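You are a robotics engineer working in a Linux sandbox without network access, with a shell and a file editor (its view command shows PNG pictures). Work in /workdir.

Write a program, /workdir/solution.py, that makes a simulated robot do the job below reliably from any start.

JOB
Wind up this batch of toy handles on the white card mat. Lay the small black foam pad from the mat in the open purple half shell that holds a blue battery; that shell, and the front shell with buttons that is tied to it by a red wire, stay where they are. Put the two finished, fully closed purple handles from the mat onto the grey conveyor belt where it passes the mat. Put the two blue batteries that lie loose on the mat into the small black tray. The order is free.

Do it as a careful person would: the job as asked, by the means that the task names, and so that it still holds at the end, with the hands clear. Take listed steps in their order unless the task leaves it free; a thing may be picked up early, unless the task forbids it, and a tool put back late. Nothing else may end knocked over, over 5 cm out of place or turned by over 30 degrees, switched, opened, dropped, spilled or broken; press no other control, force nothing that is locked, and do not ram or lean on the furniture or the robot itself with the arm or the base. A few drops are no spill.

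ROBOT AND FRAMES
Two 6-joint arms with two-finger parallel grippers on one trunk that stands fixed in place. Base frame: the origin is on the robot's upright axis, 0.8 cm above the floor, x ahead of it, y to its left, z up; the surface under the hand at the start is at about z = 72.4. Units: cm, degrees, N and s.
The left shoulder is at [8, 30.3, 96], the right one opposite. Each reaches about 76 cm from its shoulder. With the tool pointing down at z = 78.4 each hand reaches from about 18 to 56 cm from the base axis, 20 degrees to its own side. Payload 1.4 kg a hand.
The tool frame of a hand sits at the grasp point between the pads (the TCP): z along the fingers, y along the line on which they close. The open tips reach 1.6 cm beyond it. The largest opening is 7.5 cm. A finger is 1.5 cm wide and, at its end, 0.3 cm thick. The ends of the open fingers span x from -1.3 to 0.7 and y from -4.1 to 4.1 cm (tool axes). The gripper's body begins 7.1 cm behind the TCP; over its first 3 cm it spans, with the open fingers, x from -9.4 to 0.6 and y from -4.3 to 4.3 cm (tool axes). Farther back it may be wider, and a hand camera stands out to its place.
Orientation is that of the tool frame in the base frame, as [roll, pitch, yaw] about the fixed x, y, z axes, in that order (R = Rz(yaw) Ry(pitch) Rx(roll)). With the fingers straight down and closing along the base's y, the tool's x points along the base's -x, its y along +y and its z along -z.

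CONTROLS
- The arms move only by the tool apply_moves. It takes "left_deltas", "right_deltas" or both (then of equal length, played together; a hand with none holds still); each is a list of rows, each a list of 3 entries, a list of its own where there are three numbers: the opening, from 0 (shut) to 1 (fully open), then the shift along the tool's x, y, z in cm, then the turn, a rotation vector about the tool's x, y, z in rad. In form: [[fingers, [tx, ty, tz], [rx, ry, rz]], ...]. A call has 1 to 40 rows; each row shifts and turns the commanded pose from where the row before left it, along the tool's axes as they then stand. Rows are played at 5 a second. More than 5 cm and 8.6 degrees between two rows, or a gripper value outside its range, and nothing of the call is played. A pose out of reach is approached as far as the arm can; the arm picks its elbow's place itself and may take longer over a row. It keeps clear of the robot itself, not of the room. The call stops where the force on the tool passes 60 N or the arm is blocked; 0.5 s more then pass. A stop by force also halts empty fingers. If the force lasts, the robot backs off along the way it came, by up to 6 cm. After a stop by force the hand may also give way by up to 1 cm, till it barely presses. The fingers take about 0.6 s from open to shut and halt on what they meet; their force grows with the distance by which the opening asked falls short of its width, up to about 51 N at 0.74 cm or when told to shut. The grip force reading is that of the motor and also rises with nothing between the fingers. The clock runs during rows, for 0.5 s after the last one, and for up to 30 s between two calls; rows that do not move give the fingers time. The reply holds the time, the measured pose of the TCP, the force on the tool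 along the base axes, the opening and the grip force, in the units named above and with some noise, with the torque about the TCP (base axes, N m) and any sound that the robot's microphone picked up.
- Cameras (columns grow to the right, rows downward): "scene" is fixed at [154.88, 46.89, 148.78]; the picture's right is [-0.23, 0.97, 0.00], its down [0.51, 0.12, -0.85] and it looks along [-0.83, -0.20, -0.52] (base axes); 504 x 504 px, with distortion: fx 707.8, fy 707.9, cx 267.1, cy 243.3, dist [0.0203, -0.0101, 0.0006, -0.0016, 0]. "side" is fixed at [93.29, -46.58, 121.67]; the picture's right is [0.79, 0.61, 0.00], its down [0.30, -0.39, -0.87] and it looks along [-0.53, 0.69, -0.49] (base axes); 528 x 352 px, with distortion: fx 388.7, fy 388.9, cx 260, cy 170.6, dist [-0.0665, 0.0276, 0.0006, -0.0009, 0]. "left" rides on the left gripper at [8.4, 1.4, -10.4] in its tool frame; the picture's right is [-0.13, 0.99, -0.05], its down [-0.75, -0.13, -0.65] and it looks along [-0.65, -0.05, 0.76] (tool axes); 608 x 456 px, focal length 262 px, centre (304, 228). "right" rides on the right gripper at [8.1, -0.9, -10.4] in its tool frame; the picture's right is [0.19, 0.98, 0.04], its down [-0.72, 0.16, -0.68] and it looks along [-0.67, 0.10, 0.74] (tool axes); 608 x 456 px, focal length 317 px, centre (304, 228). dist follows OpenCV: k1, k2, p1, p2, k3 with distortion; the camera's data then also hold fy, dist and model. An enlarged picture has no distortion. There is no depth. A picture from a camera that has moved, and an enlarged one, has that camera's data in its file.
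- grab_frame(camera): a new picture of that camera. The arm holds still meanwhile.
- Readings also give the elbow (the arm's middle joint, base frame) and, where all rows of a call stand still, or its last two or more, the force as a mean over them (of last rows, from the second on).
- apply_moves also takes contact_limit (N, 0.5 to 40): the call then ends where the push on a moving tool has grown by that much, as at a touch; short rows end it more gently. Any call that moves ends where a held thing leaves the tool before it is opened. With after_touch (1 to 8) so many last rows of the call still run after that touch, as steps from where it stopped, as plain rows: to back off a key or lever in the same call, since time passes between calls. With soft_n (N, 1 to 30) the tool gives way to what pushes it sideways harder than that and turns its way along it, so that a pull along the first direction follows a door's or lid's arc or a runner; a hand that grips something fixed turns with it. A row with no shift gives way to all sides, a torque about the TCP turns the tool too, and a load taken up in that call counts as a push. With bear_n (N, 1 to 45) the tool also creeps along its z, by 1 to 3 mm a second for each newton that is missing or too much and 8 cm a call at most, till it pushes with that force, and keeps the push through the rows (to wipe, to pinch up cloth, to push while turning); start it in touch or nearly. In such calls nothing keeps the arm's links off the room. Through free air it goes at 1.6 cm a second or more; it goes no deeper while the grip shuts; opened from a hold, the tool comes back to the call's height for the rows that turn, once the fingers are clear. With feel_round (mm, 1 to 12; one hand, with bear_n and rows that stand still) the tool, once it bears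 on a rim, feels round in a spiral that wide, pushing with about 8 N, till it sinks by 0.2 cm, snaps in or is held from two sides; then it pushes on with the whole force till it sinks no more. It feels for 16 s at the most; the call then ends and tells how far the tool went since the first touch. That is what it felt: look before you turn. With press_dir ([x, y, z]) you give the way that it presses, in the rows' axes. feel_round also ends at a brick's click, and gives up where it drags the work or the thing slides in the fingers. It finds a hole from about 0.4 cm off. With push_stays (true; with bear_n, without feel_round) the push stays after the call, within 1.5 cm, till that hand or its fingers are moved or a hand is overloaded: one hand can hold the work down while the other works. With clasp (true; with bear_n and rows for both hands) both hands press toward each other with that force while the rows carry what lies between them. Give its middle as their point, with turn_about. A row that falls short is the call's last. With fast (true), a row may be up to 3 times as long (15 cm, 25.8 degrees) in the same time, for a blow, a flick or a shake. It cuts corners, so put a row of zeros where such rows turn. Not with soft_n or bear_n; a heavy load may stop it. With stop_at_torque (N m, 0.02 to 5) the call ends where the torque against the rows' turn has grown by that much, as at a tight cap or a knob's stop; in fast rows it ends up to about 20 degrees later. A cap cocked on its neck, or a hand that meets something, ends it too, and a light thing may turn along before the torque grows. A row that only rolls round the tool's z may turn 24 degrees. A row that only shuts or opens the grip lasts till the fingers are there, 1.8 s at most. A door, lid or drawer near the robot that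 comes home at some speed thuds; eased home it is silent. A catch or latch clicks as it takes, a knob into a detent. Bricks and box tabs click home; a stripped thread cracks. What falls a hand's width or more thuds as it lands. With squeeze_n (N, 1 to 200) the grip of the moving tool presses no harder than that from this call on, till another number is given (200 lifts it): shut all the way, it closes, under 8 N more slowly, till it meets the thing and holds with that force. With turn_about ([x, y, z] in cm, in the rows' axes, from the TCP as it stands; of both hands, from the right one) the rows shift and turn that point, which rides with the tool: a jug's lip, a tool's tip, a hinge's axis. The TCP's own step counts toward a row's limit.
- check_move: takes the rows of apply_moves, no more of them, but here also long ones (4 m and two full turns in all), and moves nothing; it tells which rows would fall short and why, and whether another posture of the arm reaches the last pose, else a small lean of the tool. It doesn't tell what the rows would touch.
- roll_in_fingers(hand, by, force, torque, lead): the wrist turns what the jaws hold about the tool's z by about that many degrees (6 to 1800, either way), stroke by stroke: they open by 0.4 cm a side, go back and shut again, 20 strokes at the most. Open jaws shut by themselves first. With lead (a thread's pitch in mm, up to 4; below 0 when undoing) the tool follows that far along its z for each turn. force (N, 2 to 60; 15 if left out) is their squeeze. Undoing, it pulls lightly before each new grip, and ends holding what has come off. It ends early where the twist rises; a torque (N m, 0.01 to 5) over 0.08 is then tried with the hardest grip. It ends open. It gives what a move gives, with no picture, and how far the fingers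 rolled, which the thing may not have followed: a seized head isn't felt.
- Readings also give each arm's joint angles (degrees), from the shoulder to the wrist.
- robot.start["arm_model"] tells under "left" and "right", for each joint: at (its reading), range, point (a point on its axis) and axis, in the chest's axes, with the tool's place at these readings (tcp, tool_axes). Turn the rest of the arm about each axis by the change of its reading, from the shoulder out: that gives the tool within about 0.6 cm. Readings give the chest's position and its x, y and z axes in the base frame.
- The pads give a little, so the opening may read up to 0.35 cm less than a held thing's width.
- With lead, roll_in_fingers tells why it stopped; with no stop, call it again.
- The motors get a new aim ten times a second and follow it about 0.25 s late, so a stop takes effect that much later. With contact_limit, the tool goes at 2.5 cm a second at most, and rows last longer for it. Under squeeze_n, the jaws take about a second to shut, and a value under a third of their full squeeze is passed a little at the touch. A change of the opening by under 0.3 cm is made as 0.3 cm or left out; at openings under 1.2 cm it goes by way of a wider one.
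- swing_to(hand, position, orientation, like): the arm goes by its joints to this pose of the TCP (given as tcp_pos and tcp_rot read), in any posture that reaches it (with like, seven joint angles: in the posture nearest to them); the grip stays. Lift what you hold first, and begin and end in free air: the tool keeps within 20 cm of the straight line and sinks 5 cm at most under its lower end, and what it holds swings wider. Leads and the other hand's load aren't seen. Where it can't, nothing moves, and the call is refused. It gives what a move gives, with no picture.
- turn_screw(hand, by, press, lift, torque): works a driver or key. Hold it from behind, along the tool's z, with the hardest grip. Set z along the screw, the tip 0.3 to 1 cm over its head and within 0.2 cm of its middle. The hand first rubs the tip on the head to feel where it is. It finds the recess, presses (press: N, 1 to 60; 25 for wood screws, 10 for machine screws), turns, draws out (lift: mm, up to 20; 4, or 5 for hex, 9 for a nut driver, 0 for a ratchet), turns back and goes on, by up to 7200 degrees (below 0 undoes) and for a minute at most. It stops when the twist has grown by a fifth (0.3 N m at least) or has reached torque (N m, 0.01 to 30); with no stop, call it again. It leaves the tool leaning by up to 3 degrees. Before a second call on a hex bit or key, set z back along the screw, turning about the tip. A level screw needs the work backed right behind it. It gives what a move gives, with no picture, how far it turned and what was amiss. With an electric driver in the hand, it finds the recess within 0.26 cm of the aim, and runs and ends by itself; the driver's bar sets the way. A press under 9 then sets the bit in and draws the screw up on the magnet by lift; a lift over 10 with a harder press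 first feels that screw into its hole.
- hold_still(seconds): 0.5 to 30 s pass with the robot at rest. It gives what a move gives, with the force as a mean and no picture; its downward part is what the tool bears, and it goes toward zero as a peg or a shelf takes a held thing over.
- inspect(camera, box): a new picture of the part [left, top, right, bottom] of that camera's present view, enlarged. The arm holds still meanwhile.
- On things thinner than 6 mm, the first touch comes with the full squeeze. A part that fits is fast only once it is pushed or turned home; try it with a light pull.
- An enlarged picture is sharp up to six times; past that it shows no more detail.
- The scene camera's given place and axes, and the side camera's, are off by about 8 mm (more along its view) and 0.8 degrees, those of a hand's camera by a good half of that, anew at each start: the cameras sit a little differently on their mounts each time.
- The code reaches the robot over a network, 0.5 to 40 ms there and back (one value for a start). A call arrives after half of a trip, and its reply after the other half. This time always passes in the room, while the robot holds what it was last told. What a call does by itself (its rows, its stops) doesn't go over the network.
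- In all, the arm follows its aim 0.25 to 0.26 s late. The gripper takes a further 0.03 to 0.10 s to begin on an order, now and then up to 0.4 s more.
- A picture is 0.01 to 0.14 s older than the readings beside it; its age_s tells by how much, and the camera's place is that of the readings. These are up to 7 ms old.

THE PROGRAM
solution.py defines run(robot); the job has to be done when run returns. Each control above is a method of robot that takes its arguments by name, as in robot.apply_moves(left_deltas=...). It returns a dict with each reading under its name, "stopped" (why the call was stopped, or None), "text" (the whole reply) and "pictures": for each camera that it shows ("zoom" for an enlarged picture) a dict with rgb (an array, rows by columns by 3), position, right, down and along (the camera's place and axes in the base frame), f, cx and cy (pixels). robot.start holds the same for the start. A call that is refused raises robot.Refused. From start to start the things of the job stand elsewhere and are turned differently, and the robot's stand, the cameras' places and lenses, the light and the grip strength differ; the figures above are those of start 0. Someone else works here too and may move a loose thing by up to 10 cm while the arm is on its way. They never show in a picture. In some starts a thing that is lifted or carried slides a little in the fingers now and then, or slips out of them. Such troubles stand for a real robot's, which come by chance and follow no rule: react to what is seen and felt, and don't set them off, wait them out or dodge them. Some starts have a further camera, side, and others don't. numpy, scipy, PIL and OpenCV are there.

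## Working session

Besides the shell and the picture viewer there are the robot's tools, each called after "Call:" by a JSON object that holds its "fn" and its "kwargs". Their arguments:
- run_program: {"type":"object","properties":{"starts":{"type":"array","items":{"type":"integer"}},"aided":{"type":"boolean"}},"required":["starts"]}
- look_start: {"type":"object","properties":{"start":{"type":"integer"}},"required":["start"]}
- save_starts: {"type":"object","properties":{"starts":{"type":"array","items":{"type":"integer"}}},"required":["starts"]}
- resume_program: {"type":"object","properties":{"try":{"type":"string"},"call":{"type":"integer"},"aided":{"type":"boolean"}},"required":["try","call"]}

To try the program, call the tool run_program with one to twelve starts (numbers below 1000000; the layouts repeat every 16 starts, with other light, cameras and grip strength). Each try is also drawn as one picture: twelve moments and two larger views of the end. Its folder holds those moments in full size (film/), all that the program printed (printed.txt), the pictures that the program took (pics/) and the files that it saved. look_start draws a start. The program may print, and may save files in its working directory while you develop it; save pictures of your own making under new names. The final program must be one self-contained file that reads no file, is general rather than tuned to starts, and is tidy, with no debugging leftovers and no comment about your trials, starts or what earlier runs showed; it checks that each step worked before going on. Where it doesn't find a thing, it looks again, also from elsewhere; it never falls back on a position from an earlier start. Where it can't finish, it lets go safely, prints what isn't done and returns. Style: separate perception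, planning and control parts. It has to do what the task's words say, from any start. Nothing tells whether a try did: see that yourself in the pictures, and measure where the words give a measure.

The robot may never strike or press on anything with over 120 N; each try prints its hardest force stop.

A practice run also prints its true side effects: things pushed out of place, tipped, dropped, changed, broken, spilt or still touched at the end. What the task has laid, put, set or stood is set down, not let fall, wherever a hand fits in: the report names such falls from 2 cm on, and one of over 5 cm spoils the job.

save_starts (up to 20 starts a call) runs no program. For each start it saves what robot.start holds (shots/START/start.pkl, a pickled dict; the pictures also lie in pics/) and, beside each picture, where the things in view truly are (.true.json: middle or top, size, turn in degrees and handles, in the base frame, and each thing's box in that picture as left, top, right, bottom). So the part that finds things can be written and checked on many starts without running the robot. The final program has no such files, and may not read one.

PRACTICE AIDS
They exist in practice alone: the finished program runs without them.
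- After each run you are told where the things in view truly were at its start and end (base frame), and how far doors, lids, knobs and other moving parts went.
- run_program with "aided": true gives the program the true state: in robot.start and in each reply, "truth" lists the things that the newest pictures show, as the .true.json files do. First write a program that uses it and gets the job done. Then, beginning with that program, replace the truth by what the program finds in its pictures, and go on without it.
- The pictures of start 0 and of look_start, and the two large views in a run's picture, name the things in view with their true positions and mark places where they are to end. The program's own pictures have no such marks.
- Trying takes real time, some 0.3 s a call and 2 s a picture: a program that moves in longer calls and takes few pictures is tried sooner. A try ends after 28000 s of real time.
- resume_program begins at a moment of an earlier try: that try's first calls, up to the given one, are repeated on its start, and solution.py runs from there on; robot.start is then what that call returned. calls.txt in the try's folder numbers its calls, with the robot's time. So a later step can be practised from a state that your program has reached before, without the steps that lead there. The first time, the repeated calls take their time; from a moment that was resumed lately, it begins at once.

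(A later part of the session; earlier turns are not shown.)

```bash
cd /workdir && head -135 runs/008_start0/dbg.txt | sed -E 's/ +/ /g; s/\[ /\[/g' | cut -c1-190; tail -1 runs/008_start0/dbg.txt
```

```text
 #1 l p1.5 [32.8 35.27 99.01] err [-0.06 0.1 -0.36 -0.09 0.6 -0. ] F [3.4, -0.8, -1.0] w 7.5
 #2 r p1.5 [27.18 0.38 99.01] err [0. -0.1 -0.1 0.1 0. 0.1] F [-2.9, -3.6, -2.8] w 7.5
 #3 l p3.0 [26.94 44.65 106.08] err [0. -0.06 -0.42 -0.27 0.91 -0.52] F [0.8, -0.2, -1.6] w 7.5
 #4 r p3.0 [26.94 -44.66 106.08] err [0.01 0.08 0.08 0.17 0.25 -0.2 ] F [3.5, -0.4, 3.8] w 7.5
 #6 l p3.0 [26.94 44.65 106.08] err [0.01 -0.06 -0.32 -0.18 0.6 -0.35] F [0.8, -0.2, -0.8] w 7.5
 #7 r p3.0 [26.94 -44.66 106.08] err [0.02 0.08 0.05 0.06 0.08 -0.2 ] F [3.5, -1.5, 3.0] w 7.5
 #15 l p3.0 [44.57 35.02 100.01] err [-0.06 0.23 0.29 0.05 -0.4 0.49] F [-7.7, -0.7, -3.4] w 7.5
 #16 sight 0 slack [0. 0. 0. 0. 0. 0.]
adjust [38.26 29.78 71.17] 32.1 [48]
 #17 l p3.0 [37.13 38.54 86.17] err [0.1 -0.05 0.5 0.33 -0.58 -0.14] F [-0.8, -0.6, 2.6] w 7.5
 #18 sight 0 slack [0. 0. 0. 0. 0. 0.]
 #19 l p3.0 [37.26 37.57 86.17] err [0.22 0.09 0.46 0.22 -0.69 0.22] F [-0.3, 1.1, 1.6] w 7.5
 #20 sight 0 slack [0. 0. 0. 0. 0. 0.]
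 #21 l p3.0 [38.58 27.35 86.17] err [0.18 0.2 0.51 -0.12 -0.63 -0.05] F [0.6, 0.2, 1.4] w 7.5
 #22 sight 0 slack [0. 0. 0. 0. 0. 0.]
 #23 l p3.0 [26.94 44.65 106.08] err [0.17 0.14 0.04 -0.04 0.28 -0.06] F [2.5, 0.5, 1.1] w 7.5
 #24 r p3.0 [36.44 12.85 86.17] err [-0.13 -0.02 0.42 0.22 0.05 -0.26] F [-2.6, -3.4, -0.4] w 7.5
 #25 sight 0 slack [0. 0. 0. 0. 0. 0.]
 #26 r p3.0 [36.68 9.59 86.17] err [-0.15 -0.01 0.49 -0.18 -0.11 0.23] F [-7.1, -8.9, -0.1] w 7.5
 #27 sight 0 slack [0. 0. 0. 0. 0. 0.]
 #28 r p3.0 [39.86 6.57 86.17] err [0.01 -0.1 0.49 0.15 -0.6 0.24] F [-6.8, -9.0, -2.1] w 7.5
 #29 sight 0 slack [0. 0. 0. 0. 0. 0.]
adjust [37.69 29.78 71.29] 32.2 [108, 97, 99, 67, 63, 19]
adjust [37.69 29.81 71.3 ] 32.2 [108, 98, 102, 66, 66, 19]
LAYOUT ha[-13.5, -12.2] ha[-12.2, 12.9] fr[-6.7, 0.3] op[-2.6, -0.0] ba[-16.6, 3.6] ba[-17.9, -1.9] ba[-2.4, -1.6] tr[-31.2, 13.0] fo[9.0, -4.2] [-0. -16.11 -0.2 ]
PLAN battery left a0>0 b-8 open2.9 m34 @2.6,0.0,-36 c3.0 lift3.0 [41.83 12.25 71.3 ] [28.84 -0.22 71.4 ]
 #30 r p3.0 [26.94 -44.66 106.08] err [0.01 0.12 -0.15 0.15 0.18 0.03] F [3.8, 0.0, 2.9] w 7.5
 #31 l p3.0 [41.73 12.37 78.09] err [0.43 0.18 0.56 -0.03 -0.66 0.82] F [-0.3, -0.7, 2.7] w 7.5
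 #32 sight 21 slack [-0.07 0.2 0.03 0.41 -0.02 0.11]
track battery 0.93 1.0 [-0.06 -0.01 0. ] 0
 #33 open 2.95 2.93
 #34 l p0.8 [41.77 12.34 74.74] err [-0.01 -0.13 0.05 -0. -0.2 -0.36] F [0.0, 0.0, 2.3] w 2.93
 #35 sight 21 slack [0.09 0.2 -0. 0.46 -0.09 0.1 ]
track battery 0.92 1.0 [0.03 -0.02 0. ] 0
 #36 l p0.6 [41.77 12.37 74.74] err [-0.22 0.01 -0.22 -0.09 0.39 -0.23] F [-5.7, 3.2, 2.7] w 2.93
 #37 l p0.6 [41.77 12.37 74.74] err [-0.12 -0.08 -0.21 -0.12 0.11 -0.1 ] F [0.3, -0.1, 0.0] w 2.93
 #38 l p0.6 [41.77 12.37 74.74] err [-0.22 0.02 -0.18 0.26 0.27 -0.19] F [-5.8, 3.0, 0.8] w 2.93
 #39 l p0.4 [41.77 12.37 73.09] err [0.07 0.02 0.4 0.08 0.01 0.03] F [-2.5, 1.3, 3.0] w 2.93
 #40 shut w 1.21 15.4 [41.98 12.3 73.44]
 #41 l p0.8 [41.73 12.37 76.09] err [-0.36 0.23 -0.8 0.51 1.09 0.01] F [-0.5, 0.6, -2.6] w 1.21
 #42 l p2.0 [28.95 -0.09 76.09] err [0.53 0.12 0.42 0.05 -0.9 0.83] F [2.0, -2.6, -2.4] w 1.21
 #43 sight 0 slack [0. -0. 0. -0. 0. -0.]
track tray 0.95 0.64 [-0.44 -0.02 0. ] -1
 #44 l p0.8 [28.98 -0.53 75.19] err [0.01 0. 0.68 -0.41 -0.27 0.03] F [-1.9, 3.8, 1.2] w 1.21
 #45 sight 0 slack [0. 0. 0. 0. 0. -0.]
 #46 l p0.6 [28.98 -0.53 75.19] err [-0.09 -0.08 -0.05 -0.09 -0.02 -0.54] F [-2.0, 3.9, 1.1] w 1.21
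 #47 l p0.4 [28.98 -0.53 73.19] err [0.02 -0.25 0.76 -0.22 -0.17 -0.41] F [-2.1, 2.7, 6.0] w 1.21
 #48 open 1.75 1.72
 #49 l p0.8 [28.98 -0.53 78.19] err [-0.12 0.12 -0.96 0.69 0.62 -0.29] F [0.2, 1.3, -2.5] w 1.72
 #50 open 7.5 7.48
 #51 sight 0 slack [-0. 0. 0. 0. 0. -0.]
track battery 1.0 1.0 [0.04 0.45 0. ] -3
PLAN battery left a0>0 b-8 open2.9 m31 @-2.1,-0.0,0 c1.3 lift3.0 [36.15 12.89 71.3 ] [28.63 -5.29 71.4 ]
 #52 l p3.0 [36.05 13.02 78.09] err [0.11 -0.32 0.41 -0.35 -0.36 -0.52] F [0.0, 0.0, 3.2] w 7.48
 #53 sight 30 slack [-0.07 0.07 -0.13 0.42 -0.12 -0.26]
track battery 0.93 1.0 [-0.03 -0. 0. ] 0
 #54 open 2.95 2.97
 #55 l p0.8 [36.07 13. 74.74] err [0.09 0.25 0.02 0.04 -0.14 0.38] F [0.1, -0.3, 2.4] w 2.97
 #56 sight 28 slack [0.06 0.05 -0.17 0.53 -0.13 -0.23]
track battery 0.92 1.0 [-0.03 -0.02 0. ] 0
 #57 l p0.6 [36.1 12.99 74.74] err [0.09 0.12 -0.08 0.29 -0.15 0.21] F [-1.1, 1.3, 1.4] w 2.97
 #58 l p0.4 [36.1 12.99 73.09] err [0.01 0.04 0.09 0.23 -0.07 0.19] F [-0.4, 0.9, 2.4] w 2.97
 #59 shut w 1.25 15.1 [36.16 13.01 73.14]
 #60 l p0.8 [36.05 13.02 76.09] err [-0.57 0.4 -0.91 0.87 1.21 -0.08] F [1.2, 0.0, -2.8] w 1.25
 #61 l p2.0 [28.64 -5.12 76.09] err [0.42 -0.29 0.81 -1.08 -0.97 0.67] F [-2.8, 4.6, 0.1] w 1.25
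 #62 sight 0 slack [0. -0. 0. -0. 0. 0.]
track tray 0.92 0.74 [-0.07 -0.05 0. ] 0
 #63 l p0.8 [28.69 -5.19 75.19] err [-0.07 -0.08 0.17 0.05 0.28 -0.18] F [-1.6, 4.0, 0.6] w 1.25
 #64 sight 0 slack [0. 0. -0. -0. 0. 0.]
 #65 l p0.6 [28.69 -5.19 75.19] err [0.06 -0.28 0.18 -0.28 -0.19 -0.3 ] F [2.6, -2.0, 1.1] w 1.25
 #66 l p0.6 [28.69 -5.19 75.19] err [-0.04 0.01 -0.13 0.04 0.09 -0.25] F [1.0, -0.4, 0.6] w 1.25
 #67 l p0.4 [28.69 -5.19 73.19] err [0.03 -0.1 0.37 -0.27 -0.1 -0.12] F [-0.2, 0.2, 2.4] w 1.25
 #68 open 1.75 1.76
 #69 l p0.8 [28.69 -5.19 78.19] err [-0.35 0.62 -1.35 1.07 0.72 -0.17] F [-0.4, 0.0, -2.2] w 1.76
 #70 open 7.5 7.48
 #71 sight 0 slack [0. 0. -0. -0. 0. 0.]
track battery 1.01 1.0 [-0.41 0.07 0. ] -4
PLAN handle left a-8>-8 b0 open4.8 m9 @13.8,6.7,-0 c1.2 lift2.5 [51.45 17.94 71.3 ] [59.12 46.18 71.1 ]
 #72 l p3.0 [50.66 17.96 78.46] err [0.11 -0.07 0.68 -0.65 -0.55 0.29] F [-4.1, 0.9, 1.9] w 7.48
 #73 sight 31 slack [-0.06 -0.12 0.24 0.3 -0.1 -0.05]
track handle 0.99 1.0 [-0.13 0.02 0. ] 1
 #74 open 4.8 4.77
 #75 l p0.8 [50.84 18.08 77.3 ] err [-0.38 -0.03 -0.32 0.58 0.83 -0.47] F [-5.4, 1.9, 0.4] w 4.77
 #76 sight 32 slack [-0.01 -0.18 0.15 0.24 -0.24 -0.19]
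track handle 0.99 1.0 [0.2 -0.01 0. ] 0
 #77 l p0.6 [50.83 17.88 77.3 ] err [0.03 0.14 -0.26 0.31 0.19 -0.08] F [-2.7, 0.8, -0.2] w 4.77
 #78 l p0.6 [50.83 17.88 77.3 ] err [0.16 0.05 -0.19 0.21 -0.12 0.13] F [-3.5, 1.2, -0.8] w 4.77
 #79 l p0.6 [50.83 17.88 77.3 ] err [0.15 0.01 -0.18 0.01 -0.01 0.03] F [4.2, -1.1, -0.8] w 4.77
 #80 STOP stopped in row 10 (left hand): the force on the tool changed by as much as was asked; the commanded pose now lies on the row's line, as far along as the tool got []
 #80 l p0.4 [51.37 17.88 73.46] err [-0.07 -0.08 1.39 -0.2 -0.51 0.05] F [1.6, -1.7, -1.1] w 4.77
 #81 STOP stopped in row 5 (left hand): the force on the tool changed by as much as was asked; the commanded pose now lies on the row's line, as far along as the tool got []
 #81 l p0.4 [51.37 17.88 73.46] err [-0.29 -0.07 0.84 -0.19 -0.11 0.04] F [-2.9, 2.5, 0.1] w 4.77
 #82 STOP stopped in row 4 (left hand): the force on the tool changed by as much as was asked; the commanded pose now lies on the row's line, as far along as the tool got []
 #82 l p0.4 [51.37 17.88 73.46] err [-0.2 -0.05 0.91 -0.19 -0.31 0.04] F [-2.0, 1.1, 0.7] w 4.77
 #83 shut w 3.17 30.1 [51.22 17.78 74.42]
 #84 l p0.8 [51.36 17.95 75.96] err [-0.73 0.14 -1.23 0.43 1.29 0.35] F [-2.3, -0.1, -2.6] w 3.17
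 #85 l p2.0 [59.03 46.17 75.96] err [0.71 -0.33 1.36 -0.63 -1.88 -0.06] F [-15.4, -3.8, -0.5] w 3.17
 #86 sight 30 slack [0.19 -0.5 0.13 -0.29 0.14 -0.01]
 #87 l p0.8 [59.03 46.17 75.26] err [0.01 -0.18 0.08 -0.74 0.14 -0.21] F [-11.1, -3.7, 0.7] w 3.17
 #88 sight 24 slack [0.35 -0.38 0.25 -0.47 -0.14 0.17]
 #89 STOP stopped in row 2 (left hand): the force on the tool changed by as much as was asked; the commanded pose now lies on the row's line, as far along as the tool got []
 #89 l p0.4 [59.03 46.17 73.26] err [0.11 -0.16 2.17 -0.95 0.16 -0.14] F [-13.6, -2.4, 0.6] w 3.17
 #90 open 4.0 3.96
 #91 l p0.8 [58.33 46.11 78.26] err [-0.04 0.03 -0.88 -0.18 0.64 0.02] F [7.5, 1.7, -1.4] w 3.96
 #92 open 7.5 7.48
 #93 sight 18 slack [0.19 -0.33 0.07 -0.53 0. 0.06]
track handle 0.99 1.0 [-0.03 0.16 0. ] 0
PLAN handle left a8>8 b-8 open4.9 m8 @-5.9,6.8,0 c1.2 lift3.0 [26.39 16.07 71.3 ] [60.94 26.55 71.1 ]
 #94 l p3.0 [25.59 16.08 78.5 ] err [0.47 0.01 0.08 -0.25 -0.18 0.05] F [1.4, 1.1, 2.7] w 7.48
 #95 sight 26 slack [0.14 0.35 -0.49 0.56 -0.21 0.04]
track handle 0.96 1.0 [0.12 -0.02 0. ] 1
 #96 open 4.87 4.86
 #97 l p0.8 [25.75 16.21 77.43] err [-0.16 -0.03 0.15 0.2 -0.42 -0.09] F [0.7, 0.3, 1.9] w 4.86
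 #98 sight 22 slack [0.13 0.39 -0.44 0.55 -0.13 0.05]
track handle 0.97 0.98 [0.11 -0.01 0. ] 0
 #99 l p0.6 [25.74 16.32 77.43] err [-0.15 -0. -0.08 0.14 0.06 0.06] F [-1.8, 0.3, 1.6] w 4.86
 #100 l p0.4 [26.29 16.38 73.5 ] err [-0.02 0.03 0.08 0.21 0.1 0.25] F [-1.5, 0.2, 1.5] w 4.86
 #101 shut w 3.15 34.0 [26.19 16.44 73.46]
 #102 l p0.8 [26.29 16.15 76.5 ] err [-0.38 0.41 -0.6 0.73 1.06 0.25] F [0.7, 0.3, -2.6] w 3.15
 #103 l p2.0 [60.84 26.63 76.5 ] err [-0.06 -0.44 0.31 -0.55 0.1 -0.22] F [-14.5, 1.4, -0.1] w 3.15
 #104 sight 19 slack [-0.22 -0.31 0.18 -0.02 0.03 -0.13]
 #105 l p0.8 [60.84 26.63 75.3 ] err [0.23 -0.1 0.37 -0.48 -0.48 0.19] F [-14.1, -0.6, -0.5] w 3.15
 #106 sight 16 slack [-0.16 -0.42 0.3 -0.2 0.11 -0.12]
 #107 l p0.6 [60.84 26.63 75.3 ] err [0.21 -0.04 0.14 -0.17 -0.27 0.17] F [1.0, -0.8, 0.6] w 3.15
 #108 STOP stopped in row 4 (left hand): the force on the tool changed by as much as was asked; the commanded pose now lies on the row's line, as far along as the tool got []
 #108 l p0.4 [60.84 26.63 73.3 ] err [-0.07 -0.12 1.49 -0.2 0.22 0.09] F [-3.9, -0.2, -0.7] w 3.15
 #109 STOP stopped in row 4 (left hand): the force on the tool changed by as much as was asked; the commanded pose now lies on the row's line, as far along as the tool got []
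 #109 l p0.4 [60.84 26.63 73.3 ] err [0.13 -0.15 1.25 -0.26 -0.38 0.09] F [4.3, -1.4, -0.5] w 3.15
 #110 STOP stopped in row 2 (left hand): the force on the tool changed by as much as was asked; the commanded pose now lies on the row's line, as far along as the tool got []
 #110 l p0.4 [60.84 26.63 73.3 ] err [-0.01 -0.13 1.21 -0.18 -0.08 0.04] F [-2.5, -0.1, 0.0] w 3.15
 #111 open 4.07 4.14
 #112 l p0.8 [60.14 26.57 78.3 ] err [-0.16 -0.09 -0.89 -0.03 0.63 -0.07] F [11.9, -0.6, -2.4] w 4.14
 #113 open 7.5 7.5
 #114 sight 24 slack [-0.12 -0.12 0.17 0.02 0.08 0.04]
track handle 0.98 0.99 [0.03 -0.09 0. ] 0
cpu 86
```

View /workdir/runs/008_start0/film.png

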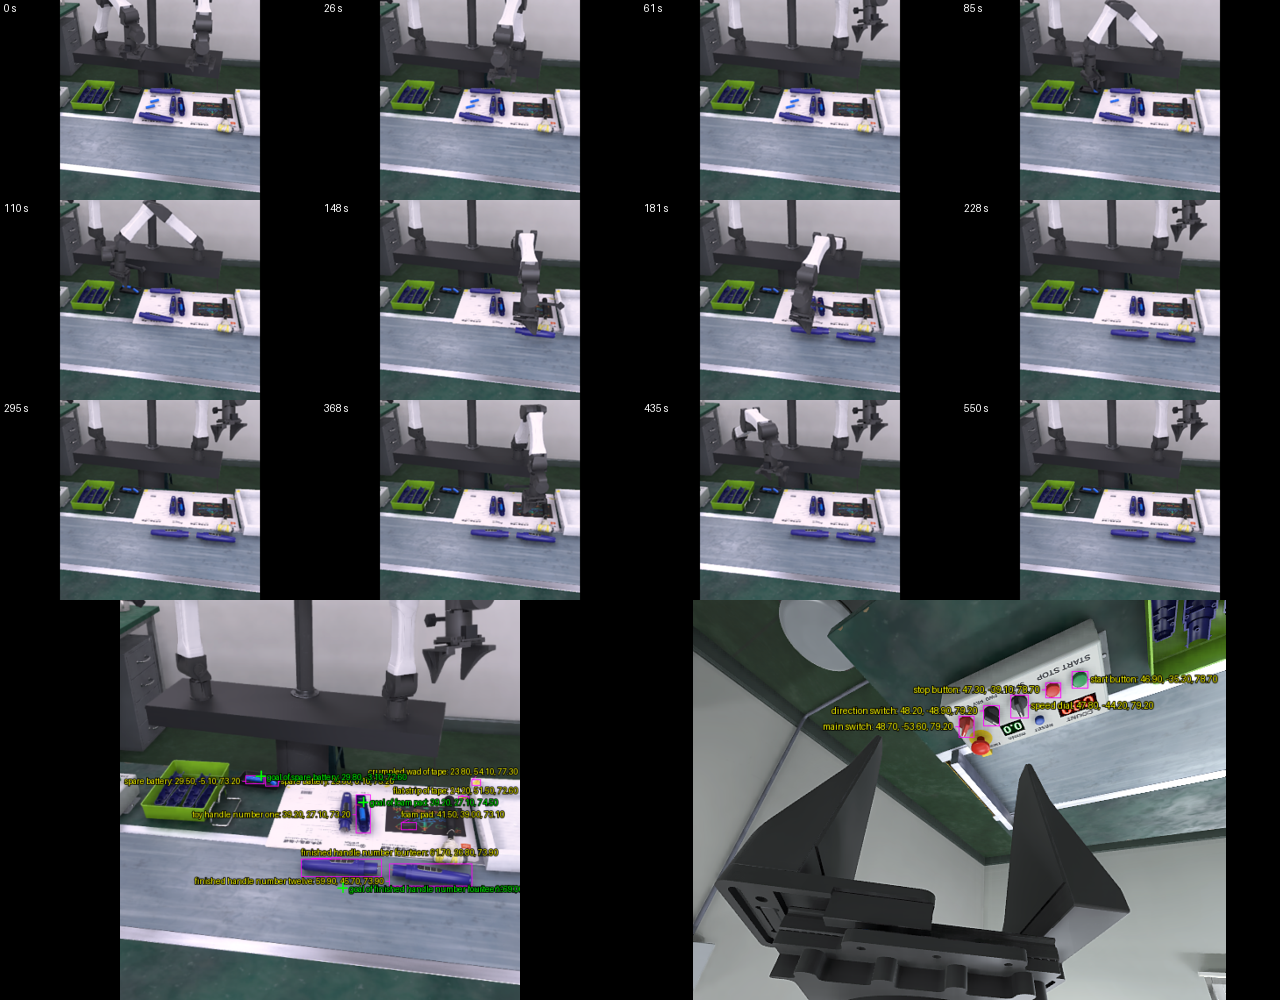

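```bash
cd /workdir && cat mk.sh && wc -l src/* && cat src/a_geom.py src/b_view.py
```

```text
#!/bin/sh
cd /workdir; cat src/[a-g]_*.py src/z_dev.py > solution.py; python -c "import solution"
  209 src/a_geom.py
  219 src/b_view.py
  242 src/c_calib.py
   73 src/collect.py
  334 src/d_things.py
  286 src/e_plan.py
  117 src/f_control.py
  278 src/g_job.py
    1 src/layouts.py
   52 src/z_dev.py
 1811 total
"""Wind up a batch of toy handles: pad into the open shell, handles onto the belt,
loose batteries into the black tray.

Parts: geometry, perception, planning, control, job.  Lengths are in cm and angles
in radians; a pose is a 4 x 4 matrix in the base frame.
"""
from dataclasses import dataclass, replace
from itertools import product

import cv2
import numpy as np
from scipy import ndimage
from scipy.optimize import least_squares, minimize
from scipy.spatial.transform import Rotation

DEG = np.pi / 180
UP = np.array([0.0, 0.0, 1.0])
TIP_REACH = 1.6         # how far the fingertips reach beyond the TCP
MAX_OPENING = 7.5
MAT_SHAPE = 1.53        # length of the mat over its width
MAT_WIDTH = 32.2        # the width of mat with which the shapes of the things go


# ======================================================================================
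# Geometry
# ======================================================================================

def make_pose(axes, place):
    axes, place = np.asarray(axes, float), np.asarray(place, float)
    pose = np.zeros(np.broadcast_shapes(axes.shape[:-2], place.shape[:-1]) + (4, 4))
    pose[..., :3, :3], pose[..., :3, 3], pose[..., 3, 3] = axes, place, 1.0
    return pose


def turn(vector):
    vector = np.asarray(vector, float)
    return Rotation.from_rotvec(vector.reshape(-1, 3)).as_matrix().reshape(vector.shape + (3,))


def turn_vector(matrix):
    return Rotation.from_matrix(matrix).as_rotvec()


def shifted(pose, shift):
    return make_pose(pose[..., :3, :3], pose[..., :3, 3] + shift)


def nudged(pose, change):
    """The pose shifted by change[:3] and turned about its own origin by change[3:]."""
    return make_pose(turn(change[3:]) @ pose[:3, :3], pose[:3, 3] + change[:3])


def difference(start, end):
    """The change that nudges one pose into another."""
    return np.r_[(end - start)[:3, 3], turn_vector(end[:3, :3] @ start[:3, :3].T)]


def between(start, end, shares):
    """Poses at a column of shares of the straight way from one pose to another."""
    changes = shares * difference(start, end)
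    return make_pose(turn(changes[:, 3:]) @ start[:3, :3], start[:3, 3] + changes[:, :3])


def transform(pose, points):
    return points @ np.swapaxes(pose[..., :3, :3], -1, -2) + pose[..., None, :3, 3]


def heading(yaw):
    return np.stack([np.cos(yaw), np.sin(yaw), np.zeros_like(yaw, float)], -1)


def wrapped(angle, period=2 * np.pi):
    return (angle + period / 2) % period - period / 2


def unit(vector):
    return vector / np.linalg.norm(vector, axis=-1, keepdims=True)


def dot(a, b):
    return np.sum(a * b, axis=-1)


def combinations(*values):
    """Every combination of the given values, as one flat array for each of them."""
    return [grid.ravel() for grid in np.meshgrid(*values, indexing="ij")]


class Kinematics:
    """Closed-form model of an arm.  Its joints: azimuth, shoulder, elbow, wrist pitch,
    wrist swing and roll, the last two counted from the middle of their ranges."""

    def __init__(self, model, chest):
        point, axis = np.array(model["point"]) + chest, np.array(model["axis"])
        at, span = np.radians(model["at"]), np.radians(model["range"])
        outward = np.cross(axis[1], UP)
        upper, fore = point[3] - point[1], point[4] - point[3]
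        link = point[5] - point[4]
        link -= axis[5] * (link @ axis[5])
        self.base = np.array([point[0][0], point[0][1], point[1][2]])
        self.shoulder = (point[1] - point[0]) @ outward
        self.upper, self.fore, self.link = (np.linalg.norm(v) for v in (upper, fore, link))
        self.crook = np.arctan2(fore @ outward, fore[2]) - at[1] - at[3]
        self.tool = np.array(model["tool_axes"]) @ (model["tcp"] + chest - point[4] - link)
        swing, roll = np.ptp(span[5:], axis=1) / 2
        self.limits = np.array([np.sort(span[0] * axis[0][2]), span[1], span[3], span[4],
                                [-swing, swing], [-roll, roll]])

    def chain(self, joints):
        """The places of shoulder, elbow, pitch joint and wrist, and the tool's pose."""
        azimuth, shoulder, elbow, pitch, swing, roll = joints
        outward, sideways = heading(azimuth), heading(azimuth + np.pi / 2)
        points = [self.base + self.shoulder * outward]
        for length, angle in ((self.upper, shoulder), (self.fore, shoulder + elbow + self.crook),
                              (self.link, shoulder + elbow + pitch)):
            along = np.sin(angle) * outward + np.cos(angle) * UP
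            points.append(points[-1] + length * along)
        inward = np.cos(angle) * outward - np.sin(angle) * UP
        across = np.cos(swing) * sideways - np.sin(swing) * along
        axes = np.column_stack([np.cos(roll) * inward + np.sin(roll) * across,
                                np.cos(roll) * across - np.sin(roll) * inward,
                                np.cos(swing) * along + np.sin(swing) * sideways])
        return np.array(points), make_pose(axes, points[-1] + axes @ self.tool)

    def forward(self, joints):
        return self.chain(joints)[1]

    def inverse(self, poses, offsets=np.zeros(6)):
        """Joints for the poses, less the offsets, and their least margin to a limit
        (below 0: out of reach)."""
        x, z = poses[..., :3, 0], poses[..., :3, 2]
        wrist = poses[..., :3, 3] - poses[..., :3, :3] @ self.tool - self.base
        azimuth = np.arctan2(wrist[..., 1], wrist[..., 0])
        outward, sideways = heading(azimuth), heading(azimuth + np.pi / 2)
        swing = np.arcsin(np.clip(dot(z, sideways), -1, 1))
        slope = np.arctan2(dot(z, outward), z[..., 2]) % (2 * np.pi)
        inward = np.cos(slope)[..., None] * outward - np.sin(slope)[..., None] * UP
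        roll = np.arctan2(dot(x, np.cross(z, inward)), dot(x, inward))
        out = dot(wrist, outward) - self.shoulder - self.link * np.sin(slope)
        rise = wrist[..., 2] - self.link * np.cos(slope)
        stretch = ((out ** 2 + rise ** 2 - self.upper ** 2 - self.fore ** 2)
                   / (2 * self.upper * self.fore))
        bend = np.arccos(np.clip(stretch, -1, 1))
        shoulder = np.arctan2(out, rise) - np.arctan2(self.fore * np.sin(bend),
                                                      self.upper + self.fore * np.cos(bend))
        elbow = bend - self.crook
        joints = np.stack([azimuth, shoulder, elbow, slope - shoulder - elbow, swing, roll], -1)
        joints -= offsets
        margin = np.minimum(joints - self.limits[:, 0], self.limits[:, 1] - joints).min(-1)
        return joints, np.minimum(margin, (bend - offsets[2] - 14 * DEG) / 2)


@dataclass(eq=False)
class Box:
    """An area of the bench or a box that stands on it.  Its length lies along yaw."""
    centre: np.ndarray
    yaw: float
    length: float
    width: float
    height: float = 0.0

    @property
    def axes(self):
        cos, sin = np.cos(self.yaw), np.sin(self.yaw)
        return np.array([[cos, -sin, 0], [sin, cos, 0], [0, 0, 1]])

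    @property
    def pose(self):
        return make_pose(self.axes, self.centre)

    def at(self, along=0.0, across=0.0, up=0.0):
        local = np.stack(np.broadcast_arrays(along, across, up), -1)
        return local @ self.axes.T + self.centre

    def local(self, points):
        return (points - self.centre) @ self.axes

    def distance(self, points):
        """Level distance of points from the outline, below 0 inside it."""
        beyond = np.abs(self.local(points)[..., :2]) - [self.length / 2, self.width / 2]
        return np.linalg.norm(np.maximum(beyond, 0), axis=-1) + np.minimum(beyond.max(-1), 0)

    def corners(self):
        along, across, up = combinations([-0.5, 0.5], [-0.5, 0.5], [0.0, 1.0])
        return self.at(along * self.length, across * self.width, up * self.height)

    def grown(self, margin):
        return replace(self, length=self.length + 2 * margin, width=self.width + 2 * margin)

    def put(self, pose):
        return replace(self, centre=pose[:3, 3], yaw=np.arctan2(pose[1, 0], pose[0, 0]))

    def lifted_to(self, z):
        return replace(self, centre=np.array([*self.centre[:2], z]))


# Sections of a finger from its tip back: tool z, least x, greatest x, thickness.
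FINGER = np.array([[1.6, -0.4, 0.4, 0.27], [0.8, -1.0, 0.55, 0.38], [0.0, -1.6, 0.7, 0.48],
                   [-1.0, -2.3, 0.7, 0.66], [-2.5, -3.3, 0.7, 1.2], [-4.5, -5.5, 0.7, 2.0],
                   [-6.0, -9.4, 0.7, 2.6], [-7.1, -9.4, 0.7, 2.6]])


def finger_corners(opening):
    """Corners of both fingers in the tool frame, by finger, section and corner
    (inner back, inner front, outer front, outer back)."""
    z, back, front, thickness = FINGER.T
    inner, outer = np.full_like(z, opening / 2), opening / 2 + thickness
    corners = np.array([[back, inner, z], [front, inner, z], [front, outer, z], [back, outer, z]])
    return np.stack([corners, corners * [[1], [-1], [1]]]).transpose(0, 3, 1, 2)


# ======================================================================================
# Perception: pictures and shapes in them
# ======================================================================================

class Raster:
    """A level area of the bench as a grid of pixels, seen from above."""

    def __init__(self, area, scale):
        self.area, self.scale = area, scale
        self.size = (int(area.length * scale), int(area.width * scale))
        corner = area.at(*(-(np.array(self.size) - 1) / (2 * scale)))
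        self.matrix = np.column_stack([area.pose[:3, :2] / scale, corner])

    def points(self, pixels=None):
        if pixels is None:
            pixels = np.stack(np.meshgrid(*map(np.arange, self.size)), -1)
        return pixels @ self.matrix[:, :2].T + self.matrix[:, 2]

    def pixels(self, points):
        return self.area.local(points)[..., :2] * self.scale + (np.array(self.size) - 1) / 2

    def cast(self, camera, points):
        """The pixels that points above the raster cover, as seen from a camera's place."""
        rays = points - camera
        return self.pixels(camera + rays * (self.area.centre[2] - camera[2]) / np.minimum(rays[..., 2:], -0.1))

    def sample(self, image, points):
        return sample(image, self.pixels(points))


@dataclass
class View:
    """A picture with its camera's pose (axes: right, down, along) and its usable pixels."""
    rgb: np.ndarray
    pose: np.ndarray
    lens: np.ndarray
    usable: np.ndarray

    @classmethod
    def of(cls, picture):
        axes = np.column_stack([picture["right"], picture["down"], picture["along"]])
        lens = np.array([[picture["f"], 0, picture["cx"] - 0.5],
                         [0, picture["f"], picture["cy"] - 0.5], [0, 0, 1]])
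        return cls(picture["rgb"].astype(np.float32),
                   make_pose(turn(turn_vector(axes)), picture["position"]), lens,
                   np.ones(picture["rgb"].shape[:2], np.float32))

    @property
    def size(self):
        return np.array(self.rgb.shape[1::-1])

    def project(self, points):
        seen = (points - self.pose[:3, 3]) @ self.pose[:3, :3] @ self.lens.T
        return seen[..., :2] / np.maximum(seen[..., 2:], 0.5)

    def rays(self, points):
        """Unit directions towards points, in the camera's axes."""
        return unit((points - self.pose[:3, 3]) @ self.pose[:3, :3])

    def flat(self, raster):
        """The picture laid onto a raster, and where on the raster it is usable."""
        matrix = raster.matrix - np.outer(self.pose[:3, 3], [0, 0, 1])
        warp = self.lens @ self.pose[:3, :3].T @ matrix
        shrink = self.lens[0, 0] / np.linalg.norm(raster.area.centre - self.pose[:3, 3]) / raster.scale
        rgb = blurred(self.rgb, 0.4 * shrink) if shrink > 1.2 else self.rgb
        rgb, usable = (cv2.warpPerspective(image, warp, raster.size,
                                           flags=cv2.INTER_LINEAR | cv2.WARP_INVERSE_MAP)
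                       for image in (rgb, self.usable))
        ahead = (raster.points() - self.pose[:3, 3]) @ self.pose[:3, 2] > 0
        return rgb, (usable > 0.99) & ahead


def blurred(image, sigma):
    return cv2.GaussianBlur(np.asarray(image, np.float32), (0, 0), sigma)


def spread(mask, radius):
    """The mask grown by a radius in pixels, or shrunk by a negative one."""
    disc = cv2.getStructuringElement(cv2.MORPH_ELLIPSE, (2 * round(abs(radius)) + 1,) * 2)
    return (cv2.dilate if radius > 0 else cv2.erode)(mask.astype(np.uint8), disc) > 0


def sample(image, pixels):
    pixels = np.asarray(pixels, np.float32)
    table = pixels.reshape(-1, pixels.shape[-2] if pixels.ndim > 1 else 1, 2)
    values = cv2.remap(np.asarray(image, np.float32), table, None, cv2.INTER_LINEAR)
    return values.reshape(pixels.shape[:-1] + image.shape[2:])


def fill_hull(image, pixels, value):
    hull = cv2.convexHull(np.round(np.clip(pixels, -2e4, 2e4)).astype(np.int32))
    cv2.fillConvexPoly(image, hull, value)


def on_plane(pose, rays, z):
    """Where a camera's rays meet the level plane at height z."""
    directions = rays @ pose[:3, :3].T
    return pose[:3, 3] + directions * ((z - pose[2, 3]) / directions[..., 2:])


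def tiling(pixels, size):
    """Overlapping boxes, a quarter of a picture wide, that cover the pixels."""
    tile = size // 4
    first = np.clip(pixels.min(0), 0, size - tile)
    last = np.clip(pixels.max(0) - tile, first, size - tile)
    counts = np.ceil((last - first) / (tile - 6)).astype(int) + 1
    corners = np.stack(combinations(*map(np.linspace, first, last, counts)), -1).astype(int)
    return [[*corner, *corner + tile] for corner in corners
            if ((pixels > corner) & (pixels < corner + tile)).all(1).any()]


def stitched(tiles):
    """Overlapping enlargements of one camera as one view, with their exposures evened out."""
    lens = tiles[0].lens.copy()
    centres = np.array([tile.lens[:2, 2] for tile in tiles])
    lens[:2, 2] = centres.max(0)
    size = tuple((np.ptp(centres, axis=0) + tiles[0].size).astype(int))
    parts = [[cv2.warpAffine(image, (lens @ np.linalg.inv(tile.lens))[:2], size)
              for image in (tile.rgb, tile.usable)] for tile in tiles]
    equations, sides = [0.01 * np.eye(len(parts))], [np.zeros(len(parts))]
    for i, (first, first_seen) in enumerate(parts):
        for j, (second, second_seen) in enumerate(parts[:i]):
            shared = first_seen * second_seen > 0.99
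            if shared.sum() > 50:
                equations.append(np.eye(len(parts))[[i]] - np.eye(len(parts))[[j]])
                sides.append([np.log((second[shared].mean() + 1) / (first[shared].mean() + 1))])
    gains = np.exp(np.linalg.lstsq(np.vstack(equations), np.concatenate(sides), rcond=None)[0])
    total, weights = 0.0, 0.0
    for gain, (rgb, seen) in zip(gains, parts):
        weight = np.minimum(cv2.distanceTransform(np.uint8(seen > 0.99), cv2.DIST_L2, 3), 80)
        total, weights = total + float(gain) * rgb * weight[..., None], weights + weight
    return View(total / np.maximum(weights, 1e-6)[..., None], tiles[0].pose, lens,
                np.float32(weights > 0))


class Colours:
    """The colour classes of a picture, by ratios that don't change with its exposure."""

    def __init__(self, rgb, seen, white=(1.0, 1.0, 1.0)):
        red, green, blue = np.moveaxis(blurred(rgb, 0.7) / np.float32(white) + 6, -1, 0)
        self.seen = seen
        self.grey = (red + green + blue) / 3
        self.cool, self.bluish = np.log(green / red), np.log(blue / green)
        self.greenish = (self.cool - self.bluish) / 2
        self.blue = seen & (self.bluish > 0.22) & (self.cool > 0.33)
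        self.purple = seen & (self.bluish > 0.3) & (self.cool > -0.35) & ~self.blue
        self.red = seen & (self.cool < -0.5) & (self.bluish > -0.25)


def box_sums(raster, evidence, yaw, sizes):
    """For boxes of one yaw and several sizes: the evidence in them (cm2), at every place."""
    side = int(np.hypot(*raster.size))
    turned = Raster(Box(raster.area.centre, yaw, side / raster.scale, side / raster.scale),
                    raster.scale)
    corner, right, down = raster.pixels(turned.points(np.array([[0, 0], [1, 0], [0, 1]])))
    warp = np.column_stack([right - corner, down - corner, corner])
    image = cv2.warpAffine(np.float32(evidence), warp, turned.size,
                           flags=cv2.INTER_LINEAR | cv2.WARP_INVERSE_MAP) / raster.scale ** 2
    for size in sizes:
        kernel = [2 * round(extent * raster.scale / 2 - 0.5) + 1 for extent in size]
        sums = cv2.boxFilter(image, -1, kernel, normalize=False, borderType=cv2.BORDER_CONSTANT)
        yield cv2.warpAffine(sums, warp, raster.size)


def best_box(raster, evidence, sizes, yaws, layers=((0.0, 1.0),), allowed=None):
    """The box that gathers the most evidence, and how much.  Each of the layers is a
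    margin round the box with the weight that the evidence within that margin gets."""
    best, most = None, -np.inf
    for yaw in yaws:
        sums = box_sums(raster, evidence, yaw, [(length + 2 * margin, width + 2 * margin)
                                                for length, width in sizes for margin, _ in layers])
        for size in sizes:
            score = sum(weight * next(sums) for _, weight in layers)
            _, top, _, place = cv2.minMaxLoc(score, None if allowed is None else np.uint8(allowed))
            if top > most:
                best, most = Box(raster.points(np.array(place)), yaw, *size), top
    return best, most


def climbed(score, steps, precision):
    """The peak of a score near zero, sought in first steps of the given sizes."""
    simplex = np.vstack([np.zeros(len(steps)), np.diag(steps)])
    return minimize(lambda x: -score(x), simplex[0], method="Nelder-Mead",
                    options={"initial_simplex": simplex, "xatol": precision, "fatol": np.inf}).x


def find_mat(view, z):
    """The card mat as it would lie at height z, its length pointing to the robot's left,
    and the colour of its white.  It is the white sheet on which the purple things lie."""
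    raster = Raster(Box(np.array([45.0, 0.0, z]), 0.0, 150, 240), 2)
    colours = Colours(*view.flat(raster))
    bright = colours.grey > 0.75 * np.percentile(colours.grey[colours.seen], 97)
    crowded = blurred(colours.purple, 16) * blurred(bright, 16) ** 2
    if crowded.max() < 1e-3:
        return None
    middle = raster.points(np.array(cv2.minMaxLoc(crowded)[3]))

    raster = Raster(Box(middle, 0.0, 100, 100), 2)
    rgb, seen = view.flat(raster)
    grey, distance = rgb.mean(-1), np.linalg.norm(raster.points() - middle, axis=-1)
    near = seen & (distance < 10)
    white = np.median(rgb[near & (grey >= np.percentile(grey[near], 60))], axis=0)
    purple = spread(Colours(rgb, seen, white / white.mean()).purple, 2)
    evidence = np.clip((grey / white.mean() - 0.7) / 0.2, -1.5, 1) * (seen & ~purple)

    def outline(width, yaws):
        box, score = best_box(raster, evidence, [(MAT_SHAPE * width, width)], yaws,
                              ((0.0, 2.0), (1.0, -1.0), (-1.0, -1.0)), distance < 20)
        return score / width, box

    mat = max((outline(width, np.arange(0, 180, 3) * DEG) for width in np.arange(26.5, 43)),
              key=lambda fit: fit[0])[1]
    mat = max((outline(width, mat.yaw + np.arange(-3, 3.1, 0.5) * DEG)
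               for width in mat.width + np.arange(-2, 3)), key=lambda fit: fit[0])[1]
    if mat.pose[:2, 1] @ mat.centre[:2] > 0:
        mat.yaw += np.pi
    return mat, white / white.mean()
```

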